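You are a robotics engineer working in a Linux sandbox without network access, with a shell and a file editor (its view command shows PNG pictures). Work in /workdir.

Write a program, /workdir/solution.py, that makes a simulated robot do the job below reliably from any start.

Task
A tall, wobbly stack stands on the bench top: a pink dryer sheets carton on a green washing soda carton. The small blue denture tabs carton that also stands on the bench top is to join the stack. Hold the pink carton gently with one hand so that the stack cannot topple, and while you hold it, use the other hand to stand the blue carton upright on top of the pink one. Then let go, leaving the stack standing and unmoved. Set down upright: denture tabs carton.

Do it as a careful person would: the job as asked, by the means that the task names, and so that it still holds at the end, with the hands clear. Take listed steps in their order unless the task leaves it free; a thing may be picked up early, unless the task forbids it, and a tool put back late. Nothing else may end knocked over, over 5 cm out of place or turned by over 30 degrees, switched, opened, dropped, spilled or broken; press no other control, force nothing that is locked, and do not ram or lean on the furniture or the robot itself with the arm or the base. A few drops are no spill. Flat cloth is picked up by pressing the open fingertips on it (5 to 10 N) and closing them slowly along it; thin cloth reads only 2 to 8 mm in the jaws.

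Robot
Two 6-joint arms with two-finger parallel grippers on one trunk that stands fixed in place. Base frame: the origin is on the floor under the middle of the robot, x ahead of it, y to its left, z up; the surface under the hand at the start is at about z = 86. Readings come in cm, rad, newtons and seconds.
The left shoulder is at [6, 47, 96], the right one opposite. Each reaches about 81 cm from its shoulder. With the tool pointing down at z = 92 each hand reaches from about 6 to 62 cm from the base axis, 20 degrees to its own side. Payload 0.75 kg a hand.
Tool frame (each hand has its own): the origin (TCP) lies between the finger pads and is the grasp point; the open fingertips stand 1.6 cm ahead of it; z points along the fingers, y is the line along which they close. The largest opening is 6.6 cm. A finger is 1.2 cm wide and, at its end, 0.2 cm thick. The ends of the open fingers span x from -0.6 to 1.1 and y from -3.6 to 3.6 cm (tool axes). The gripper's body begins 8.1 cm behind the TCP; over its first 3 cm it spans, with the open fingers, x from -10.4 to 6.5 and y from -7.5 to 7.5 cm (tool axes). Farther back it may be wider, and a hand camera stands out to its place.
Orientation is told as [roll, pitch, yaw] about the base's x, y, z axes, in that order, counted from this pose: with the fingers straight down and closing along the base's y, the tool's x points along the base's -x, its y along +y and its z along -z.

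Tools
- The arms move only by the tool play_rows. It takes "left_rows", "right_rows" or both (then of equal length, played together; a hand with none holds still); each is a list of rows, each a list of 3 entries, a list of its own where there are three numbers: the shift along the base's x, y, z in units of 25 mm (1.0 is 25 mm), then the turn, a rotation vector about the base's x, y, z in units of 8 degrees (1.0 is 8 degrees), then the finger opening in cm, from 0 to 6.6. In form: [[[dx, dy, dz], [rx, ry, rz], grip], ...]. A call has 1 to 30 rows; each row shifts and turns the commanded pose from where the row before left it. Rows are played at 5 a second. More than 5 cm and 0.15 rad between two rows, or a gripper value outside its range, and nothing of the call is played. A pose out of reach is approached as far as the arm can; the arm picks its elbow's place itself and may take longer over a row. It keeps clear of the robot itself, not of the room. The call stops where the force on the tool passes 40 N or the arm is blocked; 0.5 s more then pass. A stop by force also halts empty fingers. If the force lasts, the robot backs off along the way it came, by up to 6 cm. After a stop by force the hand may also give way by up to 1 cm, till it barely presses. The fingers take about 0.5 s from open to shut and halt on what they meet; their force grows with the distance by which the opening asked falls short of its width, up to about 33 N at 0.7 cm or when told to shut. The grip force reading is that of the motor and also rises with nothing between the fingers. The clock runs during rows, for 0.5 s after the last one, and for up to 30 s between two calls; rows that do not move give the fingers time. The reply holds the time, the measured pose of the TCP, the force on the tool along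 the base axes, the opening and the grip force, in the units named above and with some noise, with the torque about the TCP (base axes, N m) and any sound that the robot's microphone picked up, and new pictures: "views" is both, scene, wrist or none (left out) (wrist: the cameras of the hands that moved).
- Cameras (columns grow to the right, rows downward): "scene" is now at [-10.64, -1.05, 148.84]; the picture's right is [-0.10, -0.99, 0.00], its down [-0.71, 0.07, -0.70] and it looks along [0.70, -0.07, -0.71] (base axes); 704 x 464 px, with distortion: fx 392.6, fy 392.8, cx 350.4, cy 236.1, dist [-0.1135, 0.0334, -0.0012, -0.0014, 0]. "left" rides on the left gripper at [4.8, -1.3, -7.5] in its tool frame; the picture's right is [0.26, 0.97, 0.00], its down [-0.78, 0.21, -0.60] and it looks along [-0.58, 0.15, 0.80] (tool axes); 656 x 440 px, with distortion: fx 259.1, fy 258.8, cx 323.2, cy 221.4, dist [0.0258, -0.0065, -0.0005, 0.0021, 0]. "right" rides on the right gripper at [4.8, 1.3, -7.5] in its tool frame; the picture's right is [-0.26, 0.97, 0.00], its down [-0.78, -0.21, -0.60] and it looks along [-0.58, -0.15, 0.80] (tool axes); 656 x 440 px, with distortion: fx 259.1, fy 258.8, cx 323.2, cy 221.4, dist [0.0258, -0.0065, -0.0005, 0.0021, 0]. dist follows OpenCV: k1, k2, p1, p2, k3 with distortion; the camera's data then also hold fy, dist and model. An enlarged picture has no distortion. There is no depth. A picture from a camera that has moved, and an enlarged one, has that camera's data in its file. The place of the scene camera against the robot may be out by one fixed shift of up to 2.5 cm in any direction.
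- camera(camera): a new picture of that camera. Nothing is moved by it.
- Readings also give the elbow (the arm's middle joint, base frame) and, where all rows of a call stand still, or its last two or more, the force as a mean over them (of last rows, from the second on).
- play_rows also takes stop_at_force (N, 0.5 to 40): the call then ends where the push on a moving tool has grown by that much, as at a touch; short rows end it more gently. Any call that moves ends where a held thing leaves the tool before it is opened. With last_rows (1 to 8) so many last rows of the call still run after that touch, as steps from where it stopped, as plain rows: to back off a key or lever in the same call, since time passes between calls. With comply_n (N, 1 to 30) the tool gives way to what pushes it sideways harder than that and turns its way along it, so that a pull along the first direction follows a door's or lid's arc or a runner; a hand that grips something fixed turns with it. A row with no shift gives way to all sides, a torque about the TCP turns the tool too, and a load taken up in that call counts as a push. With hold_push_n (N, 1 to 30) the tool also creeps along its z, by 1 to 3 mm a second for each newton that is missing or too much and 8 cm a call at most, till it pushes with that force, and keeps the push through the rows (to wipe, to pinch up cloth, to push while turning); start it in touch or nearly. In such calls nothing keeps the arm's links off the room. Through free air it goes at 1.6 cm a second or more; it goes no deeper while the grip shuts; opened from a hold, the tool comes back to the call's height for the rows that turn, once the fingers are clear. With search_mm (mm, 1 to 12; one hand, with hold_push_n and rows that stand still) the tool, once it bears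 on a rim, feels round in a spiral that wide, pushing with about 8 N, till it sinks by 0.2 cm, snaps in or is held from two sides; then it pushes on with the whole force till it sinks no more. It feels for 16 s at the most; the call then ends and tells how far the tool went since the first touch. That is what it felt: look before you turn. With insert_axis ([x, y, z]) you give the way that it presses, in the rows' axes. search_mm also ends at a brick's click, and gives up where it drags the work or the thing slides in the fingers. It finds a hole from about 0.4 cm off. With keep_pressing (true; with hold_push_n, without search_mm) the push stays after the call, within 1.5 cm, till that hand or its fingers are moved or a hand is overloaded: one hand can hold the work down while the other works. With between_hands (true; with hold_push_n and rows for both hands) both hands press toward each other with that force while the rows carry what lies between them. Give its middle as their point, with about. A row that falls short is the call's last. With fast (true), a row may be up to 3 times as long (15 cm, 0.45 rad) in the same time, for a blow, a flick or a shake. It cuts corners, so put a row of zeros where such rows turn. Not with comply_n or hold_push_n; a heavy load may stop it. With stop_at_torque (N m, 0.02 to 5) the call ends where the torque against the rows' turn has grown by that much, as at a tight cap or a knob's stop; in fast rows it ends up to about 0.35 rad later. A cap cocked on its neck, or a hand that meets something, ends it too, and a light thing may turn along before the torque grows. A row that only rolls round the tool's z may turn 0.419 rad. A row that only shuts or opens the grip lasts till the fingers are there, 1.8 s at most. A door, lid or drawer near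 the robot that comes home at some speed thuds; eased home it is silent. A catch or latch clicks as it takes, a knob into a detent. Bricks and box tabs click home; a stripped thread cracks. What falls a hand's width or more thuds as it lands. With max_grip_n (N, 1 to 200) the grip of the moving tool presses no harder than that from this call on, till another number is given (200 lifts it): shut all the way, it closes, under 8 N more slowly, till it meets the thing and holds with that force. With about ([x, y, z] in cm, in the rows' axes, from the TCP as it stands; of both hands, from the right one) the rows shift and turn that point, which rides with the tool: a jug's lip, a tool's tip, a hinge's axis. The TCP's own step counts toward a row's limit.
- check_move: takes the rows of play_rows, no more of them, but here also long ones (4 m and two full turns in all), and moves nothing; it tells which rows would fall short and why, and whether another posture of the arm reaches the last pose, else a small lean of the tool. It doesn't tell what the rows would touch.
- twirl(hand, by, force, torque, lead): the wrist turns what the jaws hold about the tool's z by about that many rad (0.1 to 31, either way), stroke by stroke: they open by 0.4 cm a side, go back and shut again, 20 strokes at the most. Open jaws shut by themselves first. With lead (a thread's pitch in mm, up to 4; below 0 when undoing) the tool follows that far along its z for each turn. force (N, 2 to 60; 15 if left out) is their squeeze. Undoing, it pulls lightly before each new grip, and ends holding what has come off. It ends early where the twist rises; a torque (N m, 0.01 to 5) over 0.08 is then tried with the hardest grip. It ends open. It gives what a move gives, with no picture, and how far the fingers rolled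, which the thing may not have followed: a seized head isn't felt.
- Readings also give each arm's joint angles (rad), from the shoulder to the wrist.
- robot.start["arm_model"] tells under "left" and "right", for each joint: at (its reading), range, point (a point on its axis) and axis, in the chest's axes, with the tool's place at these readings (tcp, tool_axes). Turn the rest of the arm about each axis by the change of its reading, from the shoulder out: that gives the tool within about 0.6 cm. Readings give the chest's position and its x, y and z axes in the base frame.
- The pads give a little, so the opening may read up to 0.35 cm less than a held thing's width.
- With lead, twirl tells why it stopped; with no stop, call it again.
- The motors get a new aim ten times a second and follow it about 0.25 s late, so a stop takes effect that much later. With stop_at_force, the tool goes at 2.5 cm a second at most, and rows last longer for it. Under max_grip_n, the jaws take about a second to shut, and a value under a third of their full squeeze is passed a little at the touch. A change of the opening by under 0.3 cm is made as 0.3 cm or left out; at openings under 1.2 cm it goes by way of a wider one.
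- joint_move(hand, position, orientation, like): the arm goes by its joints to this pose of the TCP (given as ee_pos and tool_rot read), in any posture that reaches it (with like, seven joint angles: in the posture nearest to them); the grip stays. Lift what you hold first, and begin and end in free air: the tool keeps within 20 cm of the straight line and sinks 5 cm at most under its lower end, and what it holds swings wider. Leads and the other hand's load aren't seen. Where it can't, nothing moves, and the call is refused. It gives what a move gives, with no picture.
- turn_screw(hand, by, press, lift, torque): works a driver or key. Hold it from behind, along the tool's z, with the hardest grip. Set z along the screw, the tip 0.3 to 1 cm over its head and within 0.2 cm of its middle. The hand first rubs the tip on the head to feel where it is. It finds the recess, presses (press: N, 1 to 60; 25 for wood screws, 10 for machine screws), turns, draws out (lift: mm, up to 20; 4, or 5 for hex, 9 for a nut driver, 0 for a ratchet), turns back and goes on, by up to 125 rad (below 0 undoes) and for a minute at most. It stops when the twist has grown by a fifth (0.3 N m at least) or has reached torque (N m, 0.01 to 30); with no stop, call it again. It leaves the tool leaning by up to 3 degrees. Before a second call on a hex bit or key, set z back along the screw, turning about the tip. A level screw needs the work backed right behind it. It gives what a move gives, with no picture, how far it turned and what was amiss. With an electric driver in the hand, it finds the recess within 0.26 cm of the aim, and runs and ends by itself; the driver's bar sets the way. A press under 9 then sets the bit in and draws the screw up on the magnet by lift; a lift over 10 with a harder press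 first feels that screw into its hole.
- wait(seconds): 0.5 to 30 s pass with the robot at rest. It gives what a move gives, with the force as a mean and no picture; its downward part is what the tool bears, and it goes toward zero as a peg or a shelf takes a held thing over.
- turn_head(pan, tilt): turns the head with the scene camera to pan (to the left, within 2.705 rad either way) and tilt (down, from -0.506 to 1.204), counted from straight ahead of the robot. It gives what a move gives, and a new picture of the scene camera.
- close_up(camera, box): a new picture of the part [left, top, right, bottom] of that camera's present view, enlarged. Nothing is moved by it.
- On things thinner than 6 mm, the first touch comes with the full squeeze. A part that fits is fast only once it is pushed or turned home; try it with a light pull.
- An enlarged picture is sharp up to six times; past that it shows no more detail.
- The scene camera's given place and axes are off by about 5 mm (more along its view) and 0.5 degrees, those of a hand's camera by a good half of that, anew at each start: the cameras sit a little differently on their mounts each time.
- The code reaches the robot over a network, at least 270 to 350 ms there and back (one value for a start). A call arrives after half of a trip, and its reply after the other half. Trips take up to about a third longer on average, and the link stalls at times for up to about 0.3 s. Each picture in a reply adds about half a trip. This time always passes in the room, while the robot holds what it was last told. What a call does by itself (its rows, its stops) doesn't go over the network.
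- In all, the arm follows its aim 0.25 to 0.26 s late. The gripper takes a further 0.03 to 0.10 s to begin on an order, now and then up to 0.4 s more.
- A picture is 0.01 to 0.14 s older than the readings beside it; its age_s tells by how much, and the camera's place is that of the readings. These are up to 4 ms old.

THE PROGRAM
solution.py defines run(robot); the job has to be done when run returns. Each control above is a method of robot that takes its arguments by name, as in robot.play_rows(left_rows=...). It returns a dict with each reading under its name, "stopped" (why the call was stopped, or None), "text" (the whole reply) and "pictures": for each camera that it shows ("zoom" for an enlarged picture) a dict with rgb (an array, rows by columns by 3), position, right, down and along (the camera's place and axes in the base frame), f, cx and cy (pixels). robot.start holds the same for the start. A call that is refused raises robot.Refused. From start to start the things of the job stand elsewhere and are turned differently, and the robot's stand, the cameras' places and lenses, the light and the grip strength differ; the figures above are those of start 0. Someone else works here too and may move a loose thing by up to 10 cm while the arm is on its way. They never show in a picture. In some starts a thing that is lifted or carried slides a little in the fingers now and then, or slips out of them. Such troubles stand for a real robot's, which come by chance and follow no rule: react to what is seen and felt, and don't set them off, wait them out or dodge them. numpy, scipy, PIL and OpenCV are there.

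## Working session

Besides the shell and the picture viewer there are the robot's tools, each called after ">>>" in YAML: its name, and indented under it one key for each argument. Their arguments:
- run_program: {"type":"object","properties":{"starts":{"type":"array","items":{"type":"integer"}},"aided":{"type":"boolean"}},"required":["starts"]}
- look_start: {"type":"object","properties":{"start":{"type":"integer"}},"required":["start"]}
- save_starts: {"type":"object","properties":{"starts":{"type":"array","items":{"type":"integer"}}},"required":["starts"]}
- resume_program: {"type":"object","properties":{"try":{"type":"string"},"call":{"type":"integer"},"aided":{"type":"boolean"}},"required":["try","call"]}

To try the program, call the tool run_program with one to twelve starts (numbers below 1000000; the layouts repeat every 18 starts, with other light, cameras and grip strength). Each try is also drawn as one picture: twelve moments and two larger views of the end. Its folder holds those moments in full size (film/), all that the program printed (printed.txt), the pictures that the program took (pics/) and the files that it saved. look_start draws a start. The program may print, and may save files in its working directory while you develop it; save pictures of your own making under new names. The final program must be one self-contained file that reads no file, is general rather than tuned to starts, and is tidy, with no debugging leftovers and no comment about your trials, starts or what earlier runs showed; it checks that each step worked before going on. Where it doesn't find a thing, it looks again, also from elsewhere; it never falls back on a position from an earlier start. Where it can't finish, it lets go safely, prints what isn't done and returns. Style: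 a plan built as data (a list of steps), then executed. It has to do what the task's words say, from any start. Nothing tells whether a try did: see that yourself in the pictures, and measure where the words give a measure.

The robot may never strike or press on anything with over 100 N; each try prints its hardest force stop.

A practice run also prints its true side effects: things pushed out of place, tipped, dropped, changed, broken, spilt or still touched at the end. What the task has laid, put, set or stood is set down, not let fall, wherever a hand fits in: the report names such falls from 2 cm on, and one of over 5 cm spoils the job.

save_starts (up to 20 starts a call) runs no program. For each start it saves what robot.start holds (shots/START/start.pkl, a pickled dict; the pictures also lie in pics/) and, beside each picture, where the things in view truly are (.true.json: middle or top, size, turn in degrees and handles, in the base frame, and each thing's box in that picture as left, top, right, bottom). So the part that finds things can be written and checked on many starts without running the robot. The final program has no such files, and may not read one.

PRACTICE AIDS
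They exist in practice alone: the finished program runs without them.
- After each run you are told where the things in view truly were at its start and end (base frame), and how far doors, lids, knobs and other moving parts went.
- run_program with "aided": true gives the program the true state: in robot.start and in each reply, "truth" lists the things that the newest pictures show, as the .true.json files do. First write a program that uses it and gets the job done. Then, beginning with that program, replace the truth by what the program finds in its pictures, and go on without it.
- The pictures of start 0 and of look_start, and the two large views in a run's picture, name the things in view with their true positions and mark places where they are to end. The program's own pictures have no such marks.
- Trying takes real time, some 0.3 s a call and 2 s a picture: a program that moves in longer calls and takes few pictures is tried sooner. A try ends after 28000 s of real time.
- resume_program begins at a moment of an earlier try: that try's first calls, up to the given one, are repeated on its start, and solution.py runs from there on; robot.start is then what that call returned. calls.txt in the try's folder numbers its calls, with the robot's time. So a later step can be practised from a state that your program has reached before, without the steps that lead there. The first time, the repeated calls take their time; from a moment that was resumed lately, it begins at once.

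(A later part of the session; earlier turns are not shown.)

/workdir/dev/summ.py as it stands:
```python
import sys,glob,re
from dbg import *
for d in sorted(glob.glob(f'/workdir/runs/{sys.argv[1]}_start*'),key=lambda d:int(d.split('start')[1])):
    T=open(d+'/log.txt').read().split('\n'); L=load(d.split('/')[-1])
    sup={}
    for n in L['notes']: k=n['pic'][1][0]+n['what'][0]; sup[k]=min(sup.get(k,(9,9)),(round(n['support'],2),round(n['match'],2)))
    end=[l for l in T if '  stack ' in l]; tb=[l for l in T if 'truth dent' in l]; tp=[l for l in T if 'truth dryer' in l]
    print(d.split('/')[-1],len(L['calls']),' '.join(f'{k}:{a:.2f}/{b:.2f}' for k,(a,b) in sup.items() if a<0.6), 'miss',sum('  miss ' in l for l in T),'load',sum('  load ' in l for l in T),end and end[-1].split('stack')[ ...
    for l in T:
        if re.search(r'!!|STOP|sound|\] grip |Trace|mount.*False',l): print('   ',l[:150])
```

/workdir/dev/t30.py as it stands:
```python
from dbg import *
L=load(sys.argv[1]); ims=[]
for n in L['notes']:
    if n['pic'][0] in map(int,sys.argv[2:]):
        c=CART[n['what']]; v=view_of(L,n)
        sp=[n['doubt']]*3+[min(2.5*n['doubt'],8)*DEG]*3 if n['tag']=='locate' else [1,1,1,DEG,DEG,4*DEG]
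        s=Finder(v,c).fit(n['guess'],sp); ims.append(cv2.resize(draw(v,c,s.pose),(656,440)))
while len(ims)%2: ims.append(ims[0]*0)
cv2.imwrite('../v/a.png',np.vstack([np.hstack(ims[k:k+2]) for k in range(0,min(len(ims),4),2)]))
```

>>> run_program:
  starts: [39,40,43,44,46,52]
  aided: true

```text
start 39: the program ran to its end; ended at 239 s after 91 calls; force stops 0; side effects: toiletry tipped; picture: runs/018_start39/film.png
truly, at the start (base frame, cm): dryer sheets box middle [41.0, 5.0, 108.5], turned -90.0 degrees; denture tabs box middle [33.0, -25.1, 91.2], turned -178.0 degrees; hair colour box middle [35.0, 30.0, 91.2], turned -90.0 degrees; toothbrush head middle [58.8, -53.0, 104.9], turned -90.0 degrees; ultraviolet steriliser box start button middle [52.8, 45.9, 91.2], slid to -0.0 (shut 0.0, open 0.3); electric toothbrush power button middle [57.4, -53.0, 96.5], slid to -0.0 (shut 0.0, open 0.3); ultraviolet steriliser box lid middle [54.9, 59.0, 91.7], turned to -0.0 degrees (shut 0.0, open 100.0); electric toothbrush middle [59.0, -53.0, 93.5], turned -90.0 degrees; ultraviolet steriliser box middle [55.0, 56.6, 88.5], turned -90.0 degrees; brush washer pad middle [57.0, 33.0, 89.3], turned to 0.0 degrees (shut 0.0, open 360.0); brush washer middle [57.0, 31.5, 89.8], turned -90.0 degrees; bench jug middle [57.5, -25.0, 93.2], turned 0.0 degrees; brush washer switch middle [55.8, 26.1, 89.3], slid to 0.0 (shut 0.0, open 1.8); rechargeable battery middle [51.9, -70.0, 86.7], turned -94.0 degrees
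truly, at the end (base frame, cm): dryer sheets box middle [41.1, 5.1, 108.5], turned -90.0 degrees; denture tabs box middle [47.3, -6.2, 89.9], turned -173.0 degrees; hair colour box middle [35.0, 30.0, 91.2], turned -90.0 degrees; toothbrush head middle [58.8, -53.0, 104.9], turned -90.0 degrees; ultraviolet steriliser box start button middle [52.8, 45.9, 91.2], slid to -0.0 (shut 0.0, open 0.3); electric toothbrush power button middle [57.4, -53.0, 96.5], slid to -0.0 (shut 0.0, open 0.3); ultraviolet steriliser box lid middle [54.9, 59.0, 91.7], turned to -0.0 degrees (shut 0.0, open 100.0); electric toothbrush middle [59.0, -53.0, 93.5], turned -90.0 degrees; ultraviolet steriliser box middle [55.0, 56.6, 88.5], turned -90.0 degrees; brush washer pad middle [57.0, 33.0, 89.3], turned to 0.0 degrees (shut 0.0, open 360.0); brush washer middle [57.0, 31.5, 89.8], turned -90.0 degrees; bench jug middle [57.5, -25.0, 93.2], turned 0.0 degrees; brush washer switch middle [55.8, 26.1, 89.3], slid to 0.0 (shut 0.0, open 1.8); rechargeable battery middle [51.9, -70.0, 86.7], turned -94.0 degrees
truly, parts that move: ultraviolet steriliser box start button slides from 0 (shut) to 3 (open) mm: -0 at the start, -0 to -0 on the way, -0 at the end; electric toothbrush power button slides from 0 (shut) to 3 (open) mm: -0 at the start, -0 to -0 on the way, -0 at the end; ultraviolet steriliser box lid turns from 0 (shut) to 100 (open) degrees: -0 at the start, -0 to -0 on the way, -0 at the end; brush washer pad turns from 0 (shut) to 360 (open) degrees: 0 at the start, 0 to 0 on the way, 0 at the end; brush washer switch slides from 0 (shut) to 18 (open) mm: 0 at the start, 0 to 0 on the way, 0 at the end; wax warmer dial turns from 0 (shut) to 180 (open) degrees: 0 at the start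, 0 to 0 on the way, 0 at the end; bench third top drawer slides from 0 (shut) to 400 (open) mm: 0 at the start, 0 to 0 on the way, 0 at the end; roller heater switch slides from 0 (shut) to 18 (open) mm: 0 at the start, 0 to 0 on the way, 0 at the end
Could not bring the blue carton to the stack: dropped from [ 34. -22. 115.].
Could not get a clear way to grip the blue carton: the blue carton has slid in the fingers.
Could not get a clear way to grip the blue carton: the right hand does not see the blue carton before it.
Could not get a clear way to grip the blue carton: no hand has room to take the blue carton.
Could not get a clear way to grip the blue carton: no hand has room to take the blue carton.
Could not get a clear way to grip the blue carton: no hand has room to take the blue carton.
Could not get a clear way to grip the blue carton: no hand has room to take the blue carton.
Could not get a clear way to grip the blue carton: no hand has room to take the blue carton.
Not done: find the blue carton, raise the blue carton if it lies flat, get a clear way to grip the blue carton, hold the pink carton, pick up the blue carton, bring the blue carton to the stack, line the blue carton up over the pink one, stand the blue carton on the pink one, let go of the blue carton, check that the blue carton stands, let go of the pink carton, draw both hands clear, check that the stack stands unmoved.
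calls 91 time 233.9

start 40: the program ran to its end; ended at 215 s after 77 calls; force stops 0; side effects: none; picture: runs/018_start40/film.png
truly, at the start (base frame, cm): dryer sheets box middle [41.0, 5.0, 108.5], turned -90.0 degrees; denture tabs box middle [36.9, -15.8, 91.2], turned -43.0 degrees; hair colour box middle [35.0, 30.0, 91.2], turned -90.0 degrees; toothbrush head middle [58.8, -53.0, 104.9], turned -90.0 degrees; ultraviolet steriliser box start button middle [52.8, 45.9, 91.2], slid to -0.0 (shut 0.0, open 0.3); electric toothbrush power button middle [57.4, -53.0, 96.5], slid to -0.0 (shut 0.0, open 0.3); ultraviolet steriliser box lid middle [54.9, 59.0, 91.7], turned to -0.0 degrees (shut 0.0, open 100.0); electric toothbrush middle [59.0, -53.0, 93.5], turned -90.0 degrees; ultraviolet steriliser box middle [55.0, 56.6, 88.5], turned -90.0 degrees; brush washer pad middle [57.0, 33.0, 89.3], turned to 0.0 degrees (shut 0.0, open 360.0); brush washer middle [57.0, 31.5, 89.8], turned -90.0 degrees; bench jug middle [57.5, -25.0, 93.2], turned 0.0 degrees; brush washer switch middle [55.8, 26.1, 89.3], slid to 0.0 (shut 0.0, open 1.8); rechargeable battery middle [51.9, -70.0, 86.7], turned -94.0 degrees
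truly, at the end (base frame, cm): dryer sheets box middle [40.9, 5.1, 108.5], turned -90.0 degrees; denture tabs box middle [40.7, 5.2, 121.2], turned -88.0 degrees; hair colour box middle [35.0, 30.0, 91.2], turned -90.0 degrees; toothbrush head middle [58.8, -53.0, 104.9], turned -90.0 degrees; ultraviolet steriliser box start button middle [52.8, 45.9, 91.2], slid to -0.0 (shut 0.0, open 0.3); electric toothbrush power button middle [57.4, -53.0, 96.5], slid to -0.0 (shut 0.0, open 0.3); ultraviolet steriliser box lid middle [54.9, 59.0, 91.7], turned to -0.0 degrees (shut 0.0, open 100.0); electric toothbrush middle [59.0, -53.0, 93.5], turned -90.0 degrees; ultraviolet steriliser box middle [55.0, 56.6, 88.5], turned -90.0 degrees; brush washer pad middle [57.0, 33.0, 89.3], turned to 0.0 degrees (shut 0.0, open 360.0); brush washer middle [57.0, 31.5, 89.8], turned -90.0 degrees; bench jug middle [57.5, -25.0, 93.2], turned 0.0 degrees; brush washer switch middle [55.8, 26.1, 89.3], slid to 0.0 (shut 0.0, open 1.8); rechargeable battery middle [51.9, -70.0, 86.7], turned -94.0 degrees
truly, parts that move: ultraviolet steriliser box start button slides from 0 (shut) to 3 (open) mm: -0 at the start, -0 to -0 on the way, -0 at the end; electric toothbrush power button slides from 0 (shut) to 3 (open) mm: -0 at the start, -0 to -0 on the way, -0 at the end; ultraviolet steriliser box lid turns from 0 (shut) to 100 (open) degrees: -0 at the start, -0 to -0 on the way, -0 at the end; brush washer pad turns from 0 (shut) to 360 (open) degrees: 0 at the start, 0 to 0 on the way, 0 at the end; brush washer switch slides from 0 (shut) to 18 (open) mm: 0 at the start, 0 to 0 on the way, 0 at the end; bench third top drawer slides from 0 (shut) to 400 (open) mm: 0 at the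 start, 0 to 0 on the way, 0 at the end; straightener arm turns from 0 (shut) to 9 (open) degrees: 9 at the start, 9 to 9 on the way, 9 at the end; wax warmer lid turns from 0 (shut) to 105 (open) degrees: -0 at the start, -0 to -0 on the way, -0 at the end
Could not bring the blue carton to the stack: dropped from [ 39. -16. 115.].
Done: the blue carton stands on the stack, and both hands are clear.
calls 77 time 214.3

start 43: the program ran to its end; ended at 453 s after 142 calls; force stops 0; side effects: none; picture: runs/018_start43/film.png
truly, at the start (base frame, cm): dryer sheets box middle [46.0, 5.0, 108.5], turned -90.0 degrees; denture tabs box middle [47.1, -22.9, 91.2], turned -175.0 degrees; hair colour box middle [40.0, 30.0, 91.2], turned -90.0 degrees; toothbrush head middle [63.8, -53.0, 104.9], turned -90.0 degrees; ultraviolet steriliser box start button middle [57.8, 45.9, 91.2], slid to -0.0 (shut 0.0, open 0.3); electric toothbrush power button middle [62.4, -53.0, 96.5], slid to -0.0 (shut 0.0, open 0.3); ultraviolet steriliser box lid middle [59.9, 59.0, 91.7], turned to -0.0 degrees (shut 0.0, open 100.0); electric toothbrush middle [64.0, -53.0, 93.5], turned -90.0 degrees; ultraviolet steriliser box middle [60.0, 56.6, 88.5], turned -90.0 degrees; brush washer pad middle [62.0, 33.0, 89.3], turned to 0.0 degrees (shut 0.0, open 360.0); brush washer middle [62.0, 31.5, 89.8], turned -90.0 degrees; bench jug middle [62.5, -25.0, 93.2], turned 0.0 degrees
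truly, at the end (base frame, cm): dryer sheets box middle [45.9, 5.1, 108.5], turned -91.0 degrees; denture tabs box middle [46.0, 5.0, 121.2], turned -102.0 degrees; hair colour box middle [40.0, 30.0, 91.2], turned -90.0 degrees; toothbrush head middle [63.8, -53.0, 104.9], turned -90.0 degrees; ultraviolet steriliser box start button middle [57.8, 45.9, 91.2], slid to -0.0 (shut 0.0, open 0.3); electric toothbrush power button middle [62.4, -53.0, 96.5], slid to -0.0 (shut 0.0, open 0.3); ultraviolet steriliser box lid middle [59.9, 59.0, 91.7], turned to -0.0 degrees (shut 0.0, open 100.0); ultraviolet steriliser box middle [60.0, 56.6, 88.5], turned -90.0 degrees; electric toothbrush middle [64.0, -53.0, 93.5], turned -90.0 degrees; brush washer pad middle [62.0, 33.0, 89.3], turned to 0.0 degrees (shut 0.0, open 360.0); bench light switch middle [14.0, -88.6, 115.0], turned to 14.0 degrees (shut 0.0, open 14.0)
truly, parts that move: ultraviolet steriliser box start button slides from 0 (shut) to 3 (open) mm: -0 at the start, -0 to -0 on the way, -0 at the end; electric toothbrush power button slides from 0 (shut) to 3 (open) mm: -0 at the start, -0 to -0 on the way, -0 at the end; ultraviolet steriliser box lid turns from 0 (shut) to 100 (open) degrees: -0 at the start, -0 to -0 on the way, -0 at the end; brush washer pad turns from 0 (shut) to 360 (open) degrees: 0 at the start, 0 to 0 on the way, 0 at the end; brush washer switch slides from 0 (shut) to 18 (open) mm: 0 at the start, 0 to 0 on the way, 0 at the end; bench third top drawer slides from 0 (shut) to 400 (open) mm: 0 at the start, 0 to 0 on the way, 0 at the end; straightener arm turns from 0 (shut) to 9 (open) degrees: 9 at the start, 9 to 9 on the way, 9 at the end; wax warmer dial turns from 0 (shut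) to 180 (open) degrees: 0 at the start, 0 to 0 on the way, 0 at the end
Could not bring the blue carton to the stack: dropped from [ 47. -23. 122.].
Done: the blue carton stands on the stack, and both hands are clear.
calls 142 time 452.0

start 44: the program ran to its end; ended at 161 s after 56 calls; force stops 0; side effects: toiletry tipped; toiletry was dropped, not set down; picture: runs/018_start44/film.png
truly, at the start (base frame, cm): dryer sheets box middle [41.0, 5.0, 108.5], turned -90.0 degrees; denture tabs box middle [44.3, -13.2, 91.2], turned -154.0 degrees; hair colour box middle [35.0, 30.0, 91.2], turned -90.0 degrees; toothbrush head middle [58.8, -53.0, 104.9], turned -90.0 degrees; ultraviolet steriliser box start button middle [52.8, 45.9, 91.2], slid to -0.0 (shut 0.0, open 0.3); electric toothbrush power button middle [57.4, -53.0, 96.5], slid to -0.0 (shut 0.0, open 0.3); ultraviolet steriliser box lid middle [54.9, 59.0, 91.7], turned to -0.0 degrees (shut 0.0, open 100.0); electric toothbrush middle [59.0, -53.0, 93.5], turned -90.0 degrees; ultraviolet steriliser box middle [55.0, 56.6, 88.5], turned -90.0 degrees; brush washer pad middle [57.0, 33.0, 89.3], turned to 0.0 degrees (shut 0.0, open 360.0); brush washer middle [57.0, 31.5, 89.8], turned -90.0 degrees; bench jug middle [57.5, -25.0, 93.2], turned 0.0 degrees; brush washer switch middle [55.8, 26.1, 89.3], slid to 0.0 (shut 0.0, open 1.8); rechargeable battery middle [51.9, -70.0, 86.7], turned -94.0 degrees; rechargeable battery middle [55.9, -70.0, 86.7], turned -89.0 degrees
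truly, at the end (base frame, cm): dryer sheets box middle [41.1, 5.0, 108.5], turned -90.0 degrees; denture tabs box middle [45.3, -5.2, 89.9], turned -101.0 degrees; hair colour box middle [35.0, 30.0, 91.2], turned -90.0 degrees; toothbrush head middle [58.8, -53.0, 104.9], turned -90.0 degrees; ultraviolet steriliser box start button middle [52.8, 45.9, 91.2], slid to -0.0 (shut 0.0, open 0.3); electric toothbrush power button middle [57.4, -53.0, 96.5], slid to -0.0 (shut 0.0, open 0.3); ultraviolet steriliser box lid middle [54.9, 59.0, 91.7], turned to -0.0 degrees (shut 0.0, open 100.0); electric toothbrush middle [59.0, -53.0, 93.5], turned -90.0 degrees; ultraviolet steriliser box middle [55.0, 56.6, 88.5], turned -90.0 degrees; brush washer pad middle [57.0, 33.0, 89.3], turned to 0.0 degrees (shut 0.0, open 360.0); bench jug middle [57.5, -25.0, 93.2], turned 0.0 degrees; brush washer middle [57.0, 31.5, 89.8], turned -90.0 degrees; brush washer switch middle [55.8, 26.1, 89.3], slid to 0.0 (shut 0.0, open 1.8); rechargeable battery middle [51.9, -70.0, 86.7], turned -94.0 degrees
truly, parts that move: ultraviolet steriliser box start button slides from 0 (shut) to 3 (open) mm: -0 at the start, -0 to -0 on the way, -0 at the end; electric toothbrush power button slides from 0 (shut) to 3 (open) mm: -0 at the start, -0 to -0 on the way, -0 at the end; ultraviolet steriliser box lid turns from 0 (shut) to 100 (open) degrees: -0 at the start, -0 to -0 on the way, -0 at the end; brush washer pad turns from 0 (shut) to 360 (open) degrees: 0 at the start, 0 to 0 on the way, 0 at the end; brush washer switch slides from 0 (shut) to 18 (open) mm: 0 at the start, 0 to 0 on the way, 0 at the end; bench third top drawer slides from 0 (shut) to 400 (open) mm: 0 at the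 start, 0 to 0 on the way, 0 at the end; roller heater switch slides from 0 (shut) to 18 (open) mm: 0 at the start, 0 to 0 on the way, 0 at the end; wax warmer dial turns from 0 (shut) to 180 (open) degrees: 0 at the start, 0 to 0 on the way, 0 at the end
Could not bring the blue carton to the stack: dropped from [ 44. -14. 122.].
Could not get a clear way to grip the blue carton: no hand has room to take the blue carton.
Could not get a clear way to grip the blue carton: no hand has room to take the blue carton.
Could not get a clear way to grip the blue carton: no hand has room to take the blue carton.
Could not get a clear way to grip the blue carton: no hand has room to take the blue carton.
Could not get a clear way to grip the blue carton: no hand has room to take the blue carton.
Could not get a clear way to grip the blue carton: no hand has room to take the blue carton.
Could not get a clear way to grip the blue carton: no hand has room to take the blue carton.
Not done: find the blue carton, raise the blue carton if it lies flat, get a clear way to grip the blue carton, hold the pink carton, pick up the blue carton, bring the blue carton to the stack, line the blue carton up over the pink one, stand the blue carton on the pink one, let go of the blue carton, check that the blue carton stands, let go of the pink carton, draw both hands clear, check that the stack stands unmoved.
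calls 56 time 157.5

start 46: the program ran to its end; ended at 222 s after 72 calls; force stops 0; side effects: toiletry tipped; toiletry was dropped, not set down; picture: runs/018_start46/film.png
truly, at the start (base frame, cm): dryer sheets box middle [41.0, 5.0, 108.5], turned -90.0 degrees; denture tabs box middle [30.9, -21.2, 91.2], turned 74.0 degrees; hair colour box middle [35.0, 30.0, 91.2], turned -90.0 degrees; toothbrush head middle [58.8, -53.0, 104.9], turned -90.0 degrees; ultraviolet steriliser box start button middle [52.8, 45.9, 91.2], slid to -0.0 (shut 0.0, open 0.3); electric toothbrush power button middle [57.4, -53.0, 96.5], slid to -0.0 (shut 0.0, open 0.3); ultraviolet steriliser box lid middle [54.9, 59.0, 91.7], turned to -0.0 degrees (shut 0.0, open 100.0); electric toothbrush middle [59.0, -53.0, 93.5], turned -90.0 degrees; ultraviolet steriliser box middle [55.0, 56.6, 88.5], turned -90.0 degrees; brush washer pad middle [57.0, 33.0, 89.3], turned to 0.0 degrees (shut 0.0, open 360.0); bench jug middle [57.5, -25.0, 93.2], turned 0.0 degrees; brush washer middle [57.0, 31.5, 89.8], turned -90.0 degrees; brush washer switch middle [55.8, 26.1, 89.3], slid to 0.0 (shut 0.0, open 1.8); rechargeable battery middle [51.9, -70.0, 86.7], turned -94.0 degrees
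truly, at the end (base frame, cm): dryer sheets box middle [40.8, 5.0, 108.5], turned -91.0 degrees; denture tabs box middle [34.0, -14.3, 89.9], turned 84.0 degrees; washing soda box middle [41.0, 5.0, 93.5], turned -90.0 degrees; heated roller middle [55.0, -9.9, 89.0], turned -90.0 degrees; heated roller middle [56.2, -4.7, 89.0], turned -90.0 degrees; heated roller middle [56.2, -15.1, 89.0], turned -90.0 degrees; heated roller middle [55.0, 0.5, 89.0], turned -90.0 degrees; hair colour box middle [35.0, 30.0, 91.2], turned -90.0 degrees; bench third top drawer middle [45.6, -12.0, 72.2], slid to 0.0 (shut 0.0, open 40.0); bench jug middle [57.5, -25.0, 93.2], turned 0.0 degrees; make-up brush middle [51.3, 14.0, 87.0], turned -86.0 degrees; ultraviolet steriliser box start button middle [52.8, 45.9, 91.2], slid to -0.0 (shut 0.0, open 0.3); teaspoon middle [63.0, -5.0, 86.7], turned -86.0 degrees; make-up brush middle [56.2, 14.0, 87.0], turned -95.0 degrees; ultraviolet steriliser box lid middle [54.9, 59.0, 91.7], turned to -0.0 degrees (shut 0.0, open 100.0); ultraviolet steriliser box middle [55.0, 56.6, 88.5], turned -90.0 degrees
truly, parts that move: ultraviolet steriliser box start button slides from 0 (shut) to 3 (open) mm: -0 at the start, -0 to -0 on the way, -0 at the end; electric toothbrush power button slides from 0 (shut) to 3 (open) mm: -0 at the start, -0 to -0 on the way, -0 at the end; ultraviolet steriliser box lid turns from 0 (shut) to 100 (open) degrees: -0 at the start, -0 to -0 on the way, -0 at the end; brush washer pad turns from 0 (shut) to 360 (open) degrees: 0 at the start, 0 to 0 on the way, 0 at the end; brush washer switch slides from 0 (shut) to 18 (open) mm: 0 at the start, 0 to 0 on the way, 0 at the end; bench third top drawer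 slides from 0 (shut) to 400 (open) mm: 0 at the start, 0 to 0 on the way, 0 at the end; wax warmer dial turns from 0 (shut) to 180 (open) degrees: 0 at the start, 0 to 0 on the way, 0 at the end; straightener arm turns from 0 (shut) to 9 (open) degrees: 9 at the start, 9 to 9 on the way, 9 at the end
Could not bring the blue carton to the stack: dropped from [ 35. -14. 120.].
Could not raise the blue carton if it lies flat: the right arm finds no clear way.
Could not find the blue carton: the right arm finds no clear way.
Could not find the blue carton: the right arm finds no clear way.
Could not find the blue carton: the right arm finds no clear way.
Could not find the blue carton: the right arm finds no clear way.
Could not find the blue carton: the right arm finds no clear way.
Could not find the blue carton: the right arm finds no clear way.
Could not withdraw the right hand: the right arm finds no clear way.
Could not withdraw the right hand: the right arm finds no clear way.
Could not withdraw the right hand: the right arm finds no clear way.
Not done: find the blue carton, raise the blue carton if it lies flat, get a clear way to grip the blue carton, hold the pink carton, pick up the blue carton, bring the blue carton to the stack, line the blue carton up over the pink one, stand the blue carton on the pink one, let go of the blue carton, check that the blue carton stands, let go of the pink carton, draw both hands clear, check that the stack stands unmoved.
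calls 72 time 221.6

start 52: the program ran to its end; ended at 161 s after 56 calls; force stops 0; side effects: toiletry tipped; toiletry was dropped, not set down; picture: runs/018_start52/film.png
truly, at the start (base frame, cm): dryer sheets box middle [41.0, 5.0, 108.5], turned -90.0 degrees; denture tabs box middle [35.8, -7.3, 91.2], turned 74.0 degrees; hair colour box middle [35.0, 30.0, 91.2], turned -90.0 degrees; toothbrush head middle [58.8, -53.0, 104.9], turned -90.0 degrees; ultraviolet steriliser box start button middle [52.8, 45.9, 91.2], slid to -0.0 (shut 0.0, open 0.3); electric toothbrush power button middle [57.4, -53.0, 96.5], slid to -0.0 (shut 0.0, open 0.3); ultraviolet steriliser box lid middle [54.9, 59.0, 91.7], turned to -0.0 degrees (shut 0.0, open 100.0); electric toothbrush middle [59.0, -53.0, 93.5], turned -90.0 degrees; ultraviolet steriliser box middle [55.0, 56.6, 88.5], turned -90.0 degrees; brush washer pad middle [57.0, 33.0, 89.3], turned to 0.0 degrees (shut 0.0, open 360.0); brush washer middle [57.0, 31.5, 89.8], turned -90.0 degrees; bench jug middle [57.5, -25.0, 93.2], turned 0.0 degrees; brush washer switch middle [55.8, 26.1, 89.3], slid to 0.0 (shut 0.0, open 1.8); rechargeable battery middle [51.9, -70.0, 86.7], turned -94.0 degrees
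truly, at the end (base frame, cm): dryer sheets box middle [41.0, 5.0, 108.5], turned -90.0 degrees; denture tabs box middle [41.7, -6.0, 89.9], turned 90.0 degrees; hair colour box middle [35.0, 30.0, 91.2], turned -90.0 degrees; toothbrush head middle [58.8, -53.0, 104.9], turned -90.0 degrees; electric toothbrush power button middle [57.4, -53.0, 96.5], slid to -0.0 (shut 0.0, open 0.3); ultraviolet steriliser box start button middle [52.8, 45.9, 91.2], slid to -0.0 (shut 0.0, open 0.3); ultraviolet steriliser box lid middle [54.9, 59.0, 91.7], turned to -0.0 degrees (shut 0.0, open 100.0); electric toothbrush middle [59.0, -53.0, 93.5], turned -90.0 degrees; ultraviolet steriliser box middle [55.0, 56.6, 88.5], turned -90.0 degrees; brush washer pad middle [57.0, 33.0, 89.3], turned to 0.0 degrees (shut 0.0, open 360.0); bench jug middle [57.5, -25.0, 93.2], turned 0.0 degrees; brush washer middle [57.0, 31.5, 89.8], turned -90.0 degrees; brush washer switch middle [55.8, 26.1, 89.3], slid to 0.0 (shut 0.0, open 1.8); rechargeable battery middle [51.9, -70.0, 86.7], turned -94.0 degrees
truly, parts that move: ultraviolet steriliser box start button slides from 0 (shut) to 3 (open) mm: -0 at the start, -0 to -0 on the way, -0 at the end; electric toothbrush power button slides from 0 (shut) to 3 (open) mm: -0 at the start, -0 to -0 on the way, -0 at the end; ultraviolet steriliser box lid turns from 0 (shut) to 100 (open) degrees: -0 at the start, -0 to -0 on the way, -0 at the end; brush washer pad turns from 0 (shut) to 360 (open) degrees: 0 at the start, 0 to 0 on the way, 0 at the end; brush washer switch slides from 0 (shut) to 18 (open) mm: 0 at the start, 0 to 0 on the way, 0 at the end; bench third top drawer slides from 0 (shut) to 400 (open) mm: 0 at the start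, 0 to 0 on the way, 0 at the end; wax warmer dial turns from 0 (shut) to 180 (open) degrees: 0 at the start, 0 to 0 on the way, 0 at the end
Could not bring the blue carton to the stack: dropped from [ 35. -18. 112.].
Could not get a clear way to grip the blue carton: no hand has room to take the blue carton.
Could not get a clear way to grip the blue carton: no hand has room to take the blue carton.
Could not get a clear way to grip the blue carton: no hand has room to take the blue carton.
Could not get a clear way to grip the blue carton: no hand has room to take the blue carton.
Could not get a clear way to grip the blue carton: no hand has room to take the blue carton.
Could not get a clear way to grip the blue carton: no hand has room to take the blue carton.
Could not get a clear way to grip the blue carton: no hand has room to take the blue carton.
Not done: find the blue carton, raise the blue carton if it lies flat, get a clear way to grip the blue carton, hold the pink carton, pick up the blue carton, bring the blue carton to the stack, line the blue carton up over the pink one, stand the blue carton on the pink one, let go of the blue carton, check that the blue carton stands, let go of the pink carton, draw both hands clear, check that the stack stands unmoved.
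calls 56 time 156.5
```

```bash
cd /workdir/dev; python3 summ.py 018
```

```text
018_start39 91 rb:0.15/0.38 miss 14 load 0 []  ([47.3, -6.2, 89.9], -173.0, 90)  ([41.1, 5.1, 108.5], -90.0, 0)
    [6] grip right az 2 dip 14 at [-1.   0.   1.5] bend 1 leeway 0.0 to False
    [29] !! dropped from [ 34. -22. 115.]
    [36] grip right az 43 dip -15 at [-1.   0.  -0.3] bend 1 leeway 0.7 to (array([ 40., -18.,  90.]), -134)
    [45] !! the blue carton has slid in the fingers
    [60] grip right az 42 dip -15 at [-1.   0.  -0.3] bend 1 leeway 0.7 to (array([ 40., -18.,  90.]), -134)
    [65] !! the right hand does not see the blue carton before it
    [79] !! no hand has room to take the blue carton
    [82] !! no hand has room to take the blue carton
    [85] !! no hand has room to take the blue carton
    [88] !! no hand has room to take the blue carton
    [91] !! no hand has room to take the blue carton
018_start40 77 zb:0.49/0.80 miss 17 load 5  [-0.34  0.11 12.75] tilt 1.0  ([40.7, 5.2, 121.2], -88.0, 0)  ([40.9, 5.1, 108.5], -90.0, 0)
    [4] grip right az -43 dip 14 at [-1.   0.   1.5] bend 1 leeway 0.0 to False
    [30] !! dropped from [ 39. -16. 115.]
    [35] grip right az -119 dip 14 at [-1.   0.   1.5] bend 1 leeway 0.0 to False
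018_start43 142 zp:0.53/0.92 zb:0.56/0.75 miss 32 load 6  [-0.17 -0.07 12.75] tilt 0.2  ([46.0, 5.0, 121.2], -102.0, 0)  ([45.9, 5.1, 108.5], -91.0, 0)
    [4] grip right az 4 dip 14 at [-1.   0.   1.5] bend 1 leeway 0.0 to False
    [28] !! dropped from [ 47. -23. 122.]
    [34] grip stroke right way [0.9  0.44 0.  ] z [ 0.28 -0.15 -0.95] -> [ 0.28 -0.15 -0.95] by [ 9.5 -5.1  0. ] bend 1
    [49] grip stroke right way [0.88 0.47 0.  ] z [ 0.28 -0.14 -0.95] -> [ 0.28 -0.14 -0.95] by [-1.7 -2.3  0. ] bend 1
    [64] grip stroke right way [-0.89 -0.46 -0.  ] z [-0.44  0.57 -0.69] -> [ 0.21  0.9  -0.37] by [-7.5 -3.8  0.9] bend -1
    [81] grip stroke right way [-0.9  -0.45 -0.  ] z [-0.37  0.37 -0.85] -> [ 0.43  0.77 -0.46] by [-7.7 -3.8  0.9] bend -1
    [98] grip right az 116 dip 14 at [-1.   0.   1.5] bend 1 leeway 0.0 to False
018_start44 56  miss 11 load 0 []  ([45.3, -5.2, 89.9], -101.0, 90)  ([41.1, 5.0, 108.5], -90.0, 0)
    [5] grip right az 26 dip 14 at [-1.   0.   1.5] bend 1 leeway 0.0 to False
    [31] !! dropped from [ 44. -14. 122.]
    [44] !! no hand has room to take the blue carton
    [46] !! no hand has room to take the blue carton
    [48] !! no hand has room to take the blue carton
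    [50] !! no hand has room to take the blue carton
    [52] !! no hand has room to take the blue carton
    [54] !! no hand has room to take the blue carton
    [56] !! no hand has room to take the blue carton
018_start46 72 zb:0.56/0.89 miss 18 load 0 []  ([34.0, -14.3, 89.9], 84.0, 90)  ([40.8, 5.0, 108.5], -91.0, 0)
    [7] grip right az 75 dip 14 at [-1.   0.   1.5] bend 1 leeway 0.0 to False
    [31] !! dropped from [ 35. -14. 120.]
    [37] grip stroke right way [-0.09  1.    0.  ] z [ 0.24  0.21 -0.95] -> [ 0.24  0.21 -0.95] by [ 16.1 -12.6   0. ] bend 1
    [54] grip stroke right way [0.01 1.   0.  ] z [ 0.71  0.13 -0.69] -> [ 0.7  -0.61 -0.37] by [0.1 8.5 0.9] bend 1
    [65] !! the right arm finds no clear way
    [65] !! the right arm finds no clear way
    [65] !! the right arm finds no clear way
    [65] !! the right arm finds no clear way
    [65] !! the right arm finds no clear way
    [65] !! the right arm finds no clear way
    [65] !! the right arm finds no clear way
018_start52 56 zb:0.35/0.82 miss 9 load 0 []  ([41.7, -6.0, 89.9], 90.0, 90)  ([41.0, 5.0, 108.5], -90.0, 0)
    [7] grip right az 74 dip 14 at [-1.   0.   1.5] bend 1 leeway 0.0 to False
    [30] !! dropped from [ 35. -18. 112.]
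    [44] !! no hand has room to take the blue carton
    [46] !! no hand has room to take the blue carton
    [48] !! no hand has room to take the blue carton
    [50] !! no hand has room to take the blue carton
    [52] !! no hand has room to take the blue carton
    [54] !! no hand has room to take the blue carton
    [56] !! no hand has room to take the blue carton
```

```bash
cd /workdir; for s in 43 46 39; do echo == $s; awk '/dropped from/{f=1} f' runs/018_start$s/log.txt | grep -v "locate\|  miss\|inspect\|==\|truth dryer\|truth wash" | cut -c1-130 | head -$((s==43?42:24)); done
```

```text
== 43
[28] !! dropped from [ 47. -23. 122.]
[34] grip stroke right way [0.9  0.44 0.  ] z [ 0.28 -0.15 -0.95] -> [ 0.28 -0.15 -0.95] by [ 9.5 -5.1  0. ] bend 1
[40]     truth dentu ([29.5, -16.9, 88.2], 26.0, 90)
[41]     truth dentu ([29.8, -16.7, 88.2], 25.0, 90)
[42]     truth dentu ([29.9, -16.7, 88.2], 26.0, 90)
[43]     truth dentu ([40.3, -19.8, 88.2], 28.0, 90)
[43]   led width 3.38 [0.12 0.7  1.13]
[44]     truth dentu ([40.4, -19.8, 88.2], 28.0, 90)
[45]     truth dentu ([40.4, -19.7, 88.2], 28.0, 90)
[49] grip stroke right way [0.88 0.47 0.  ] z [ 0.28 -0.14 -0.95] -> [ 0.28 -0.14 -0.95] by [-1.7 -2.3  0. ] bend 1
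[55]     truth dentu ([40.8, -19.5, 88.2], 28.0, 90)
[56]     truth dentu ([41.0, -19.4, 88.2], 27.0, 90)
[57]     truth dentu ([41.1, -19.4, 88.2], 27.0, 90)
[58]     truth dentu ([40.8, -19.8, 88.2], 27.0, 90)
[58]   led width 6.24 [0.23 0.23 0.81]
[59]     truth dentu ([40.7, -19.9, 88.2], 27.0, 90)
[60]     truth dentu ([40.6, -19.9, 88.2], 27.0, 90)
[64] grip stroke right way [-0.89 -0.46 -0.  ] z [-0.44  0.57 -0.69] -> [ 0.21  0.9  -0.37] by [-7.5 -3.8  0.9] bend -1
[71]     truth dentu ([40.2, -20.1, 88.2], 27.0, 90)
[73]     truth dentu ([39.9, -20.3, 88.2], 27.0, 90)
[74]     truth dentu ([38.8, -20.9, 88.2], 26.0, 90)
[74]   led width 0.0 [-0.1  -0.    0.28]
[81] grip stroke right way [-0.9  -0.45 -0.  ] z [-0.37  0.37 -0.85] -> [ 0.43  0.77 -0.46] by [-7.7 -3.8  0.9] bend -1
[88]     truth dentu ([38.4, -21.1, 88.2], 26.0, 90)
[90]     truth dentu ([38.4, -21.0, 88.2], 26.0, 90)
[91]     truth dentu ([34.0, -23.2, 90.4], 26.0, 90)
[91]   led width 5.1 [-0.02  0.63  2.  ]
[92]     truth dentu ([33.8, -23.3, 90.1], 25.0, 90)
[93]     truth dentu ([34.1, -23.2, 89.9], -110.0, 90)
[98] grip right az 116 dip 14 at [-1.   0.   1.5] bend 1 leeway 0.0 to False
[107]     truth dentu ([34.1, -23.2, 89.9], -27.0, 90)
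[107]   gripped width 4.43
[108]     truth dentu ([33.9, -23.2, 93.7], 22.0, 90)
[109]     truth dentu ([43.3, -3.9, 126.9], -103.0, 2)
[110]   load [-2.11 -8.94  5.38] tilt 0.5
[111]     truth dentu ([45.6, 5.0, 123.8], -103.0, 2)
[112]   load [ 0.4  -0.02  2.16] tilt 1.2
[113]     truth dentu ([45.7, 5.3, 122.0], -102.0, 1)
[114]   load [0.45 0.25 0.38] tilt 0.7
[115]     truth dentu ([45.4, 5.1, 122.7], -102.0, 1)
[116]     truth dentu ([45.4, 5.1, 122.8], -102.0, 1)
[116]   load [ 0.17 -0.    1.12] tilt 0.2
== 46
[31] !! dropped from [ 35. -14. 120.]
[37] grip stroke right way [-0.09  1.    0.  ] z [ 0.24  0.21 -0.95] -> [ 0.24  0.21 -0.95] by [ 16.1 -12.6   0. ] bend 1
[44]     truth dentu ([19.3, -9.2, 87.2], 96.0, 108)
[45]     truth dentu ([19.2, -8.9, 87.1], 95.0, 109)
[47]     truth dentu ([33.7, -20.3, 88.2], 89.0, 90)
[47]   led width 6.56 [-0.02  0.99  2.11]
[48]     truth dentu ([33.9, -20.3, 88.2], 89.0, 90)
[50]     truth dentu ([33.8, -20.3, 88.2], 89.0, 90)
[54] grip stroke right way [0.01 1.   0.  ] z [ 0.71  0.13 -0.69] -> [ 0.7  -0.61 -0.37] by [0.1 8.5 0.9] bend 1
[59]     truth dentu ([33.8, -20.1, 88.2], 89.0, 90)
[60]     truth dentu ([33.9, -19.8, 88.2], 90.0, 90)
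[61]     truth dentu ([34.0, -19.7, 88.2], 90.0, 90)
[62]     truth dentu ([33.9, -15.1, 90.4], 90.0, 90)
[62]   led width 6.21 [0.53 0.08 0.8 ]
[63]     truth dentu ([33.9, -15.0, 90.4], 90.0, 90)
[64]     truth dentu ([34.0, -14.3, 89.9], 85.0, 90)
[65]     truth dentu ([34.0, -14.3, 89.9], 84.0, 90)
[65] !! the right arm finds no clear way
[65] !! the right arm finds no clear way
[65] !! the right arm finds no clear way
[65] !! the right arm finds no clear way
[65] !! the right arm finds no clear way
[65] !! the right arm finds no clear way
[65] !! the right arm finds no clear way
== 39
[29] !! dropped from [ 34. -22. 115.]
[36] grip right az 43 dip -15 at [-1.   0.  -0.3] bend 1 leeway 0.7 to (array([ 40., -18.,  90.]), -134)
[44]     truth dentu ([44.5, -14.1, 89.9], 37.0, 90)
[44]   gripped width 4.44
[45]     truth dentu ([44.3, -14.3, 91.0], 24.0, 91)
[45] !! the blue carton has slid in the fingers
[46]     truth dentu ([44.6, -14.1, 93.5], 114.0, 90)
[47]     truth dentu ([44.6, -14.1, 93.5], 110.0, 90)
[48]     truth dentu ([43.6, -13.9, 91.8], 13.0, 90)
[49]     truth dentu ([43.7, -14.0, 90.2], 146.0, 90)
[49]   lower depth 0.7 miss [ 0.07 -0.11  0.16]
[50]     truth dentu ([43.8, -14.0, 89.9], -52.0, 90)
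[50]   lower depth 1.3 miss [ 0.1  -0.01  0.41]
[51]     truth dentu ([43.8, -13.9, 89.9], -5.0, 90)
[51]   lower depth 1.9 miss [0.21 0.06 0.76]
[52]     truth dentu ([43.8, -13.9, 89.9], 150.0, 90)
[53]     truth dentu ([43.8, -13.9, 89.9], -171.0, 90)
[54]     truth dentu ([43.8, -13.9, 89.9], 128.0, 90)
[60] grip right az 42 dip -15 at [-1.   0.  -0.3] bend 1 leeway 0.7 to (array([ 40., -18.,  90.]), -134)
[65]     truth dentu ([47.3, -6.2, 89.9], -173.0, 90)
[65] !! the right hand does not see the blue carton before it
[79] !! no hand has room to take the blue carton
[82] !! no hand has room to take the blue carton
[85] !! no hand has room to take the blue carton
```

```bash
cd /workdir; awk '/\[36\] grip/{f=1} f' runs/018_start39/log.txt | grep -v "==\|truth" | cut -c1-150 | head -48; cd dev; python3 t30.py 018_start39 44 62 63 64
```

```text
[36] grip right az 43 dip -15 at [-1.   0.  -0.3] bend 1 leeway 0.7 to (array([ 40., -18.,  90.]), -134)
[37] inspect blue carton d [ 0.43 -0.1  -0.46] [-0.5 -0.5 -0. ] s 0.83 m 0.74 zoom
[39] inspect blue carton d [ 0.43 -0.1  -0.45] [-0.5 -0.5 -0. ] s 0.83 m 0.72 zoom
[40] locate blue carton d [-0.88 -0.96 -0.22] [-0.5  0.3  0.5] s 0.85 m 0.77 right
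[40]   miss [-1.12  0.02  0.16] [ 0.4 -0.3 -0.5] off [0.81 0.87 0.2 ] tw [ 0.5 -0.3 -0.5]
[41] locate blue carton d [ 0.01  0.06 -0.  ] [-0.3 -0.8  0.3] s 0.81 m 0.65 right
[41]   miss [-0.02 -0.08  0.03] [ 0.2  0.7 -0.3] off [0.89 0.78 0.21] tw [ 0.8  0.5 -0.8]
[42] locate blue carton d [-0.05  0.03  0.01] [0.1 0.  0. ] s 0.82 m 0.63 right
[42]   miss [ 0.07 -0.07  0.11] [-0.3  0.  -0.2] off [0.94 0.75 0.2 ] tw [ 0.8  0.4 -0.8]
[43] locate blue carton d [0.02 0.03 0.04] [0.1 0.1 0.1] s 0.76 m 0.55 right
[43]   miss [ 0.09 -0.01  0.08] [-0.  -0.1  0.2] off [0.93 0.72 0.16] tw [ 0.7  0.3 -0.9]
[44]   gripped width 4.44
[45] locate blue carton d [-0.16 -0.08 -2.18] [1.2 0.4 0.5] s 0.79 m 0.70 right
[45] !! the blue carton has slid in the fingers
[46] locate blue carton d [-0.01  0.   -0.  ] [0.  0.1 0. ] s 0.79 m 0.70 right
[47] locate blue carton d [ 0.89 -0.19 -0.85] [-0.7 -0.9  0.4] s 0.70 m 0.54 zoom
[49]   lower depth 0.7 miss [ 0.07 -0.11  0.16]
[50]   lower depth 1.3 miss [ 0.1  -0.01  0.41]
[51]   lower depth 1.9 miss [0.21 0.06 0.76]
[59] inspect blue carton d [ 0.18 -0.14 -0.37] [-0.1  0.1 -0.3] s 0.80 m 0.74 zoom
[60] inspect blue carton d [ 0.1  -0.12 -0.29] [-0.1  0.1 -0.4] s 0.81 m 0.74 zoom
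[60] grip right az 42 dip -15 at [-1.   0.  -0.3] bend 1 leeway 0.7 to (array([ 40., -18.,  90.]), -134)
[61] inspect blue carton d [ 0.46 -0.1  -0.49] [-0.5 -0.5  0. ] s 0.82 m 0.74 zoom
[63] inspect blue carton d [ 0.43 -0.09 -0.45] [-0.5 -0.5  0. ] s 0.82 m 0.72 zoom
[64] locate blue carton d [-0.85 -0.96 -0.2 ] [-0.7  0.   0.6] s 0.87 m 0.76 right
[64]   miss [-1.1   0.12  0.4 ] [ 0.4  0.3 -0.5] off [0.84 0.85 0.19] tw [ 0.7 -0.  -0.6]
[65] locate blue carton d [-2.53  1.65 -0.24] [ 1.7 -1.2  8.4] s 0.15 m 0.38 right
[65] locate blue carton d [-0.7   3.66 -1.78] [-5.2  3.9 -0.3] s 0.47 m 0.48 right
[65] !! the right hand does not see the blue carton before it
[70] inspect blue carton d [-0.09 -0.08 -0.02] [-0.1 -0.2  0.3] s 0.83 m 0.71 zoom
[71] inspect blue carton d [-0.04 -0.07 -0.07] [-0.  -0.2  0.2] s 0.83 m 0.71 zoom
[79] !! no hand has room to take the blue carton
[81] inspect blue carton d [ 0.01 -0.06 -0.1 ] [ 0.1 -0.2  0.5] s 0.82 m 0.71 zoom
[82] inspect blue carton d [-0.1  -0.06  0.01] [ 0.1 -0.2  0.6] s 0.82 m 0.71 zoom
[82] !! no hand has room to take the blue carton
[84] inspect blue carton d [-0.12 -0.06  0.02] [ 0.1 -0.2  0.4] s 0.82 m 0.71 zoom
[85] inspect blue carton d [-0.05 -0.06 -0.06] [ 0.1 -0.2  0.4] s 0.82 m 0.71 zoom
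[85] !! no hand has room to take the blue carton
[87] inspect blue carton d [-0.11 -0.06  0.01] [ 0.1 -0.2  0.5] s 0.82 m 0.71 zoom
[88] inspect blue carton d [-0.02 -0.06 -0.08] [ 0.1 -0.2  0.5] s 0.82 m 0.71 zoom
[88] !! no hand has room to take the blue carton
[90] inspect blue carton d [-0.11 -0.06  0.01] [ 0.1 -0.2  0.4] s 0.82 m 0.71 zoom
[91] inspect blue carton d [-0.03 -0.06 -0.08] [ 0.1 -0.2  0.5] s 0.82 m 0.71 zoom
[91] !! no hand has room to take the blue carton
```

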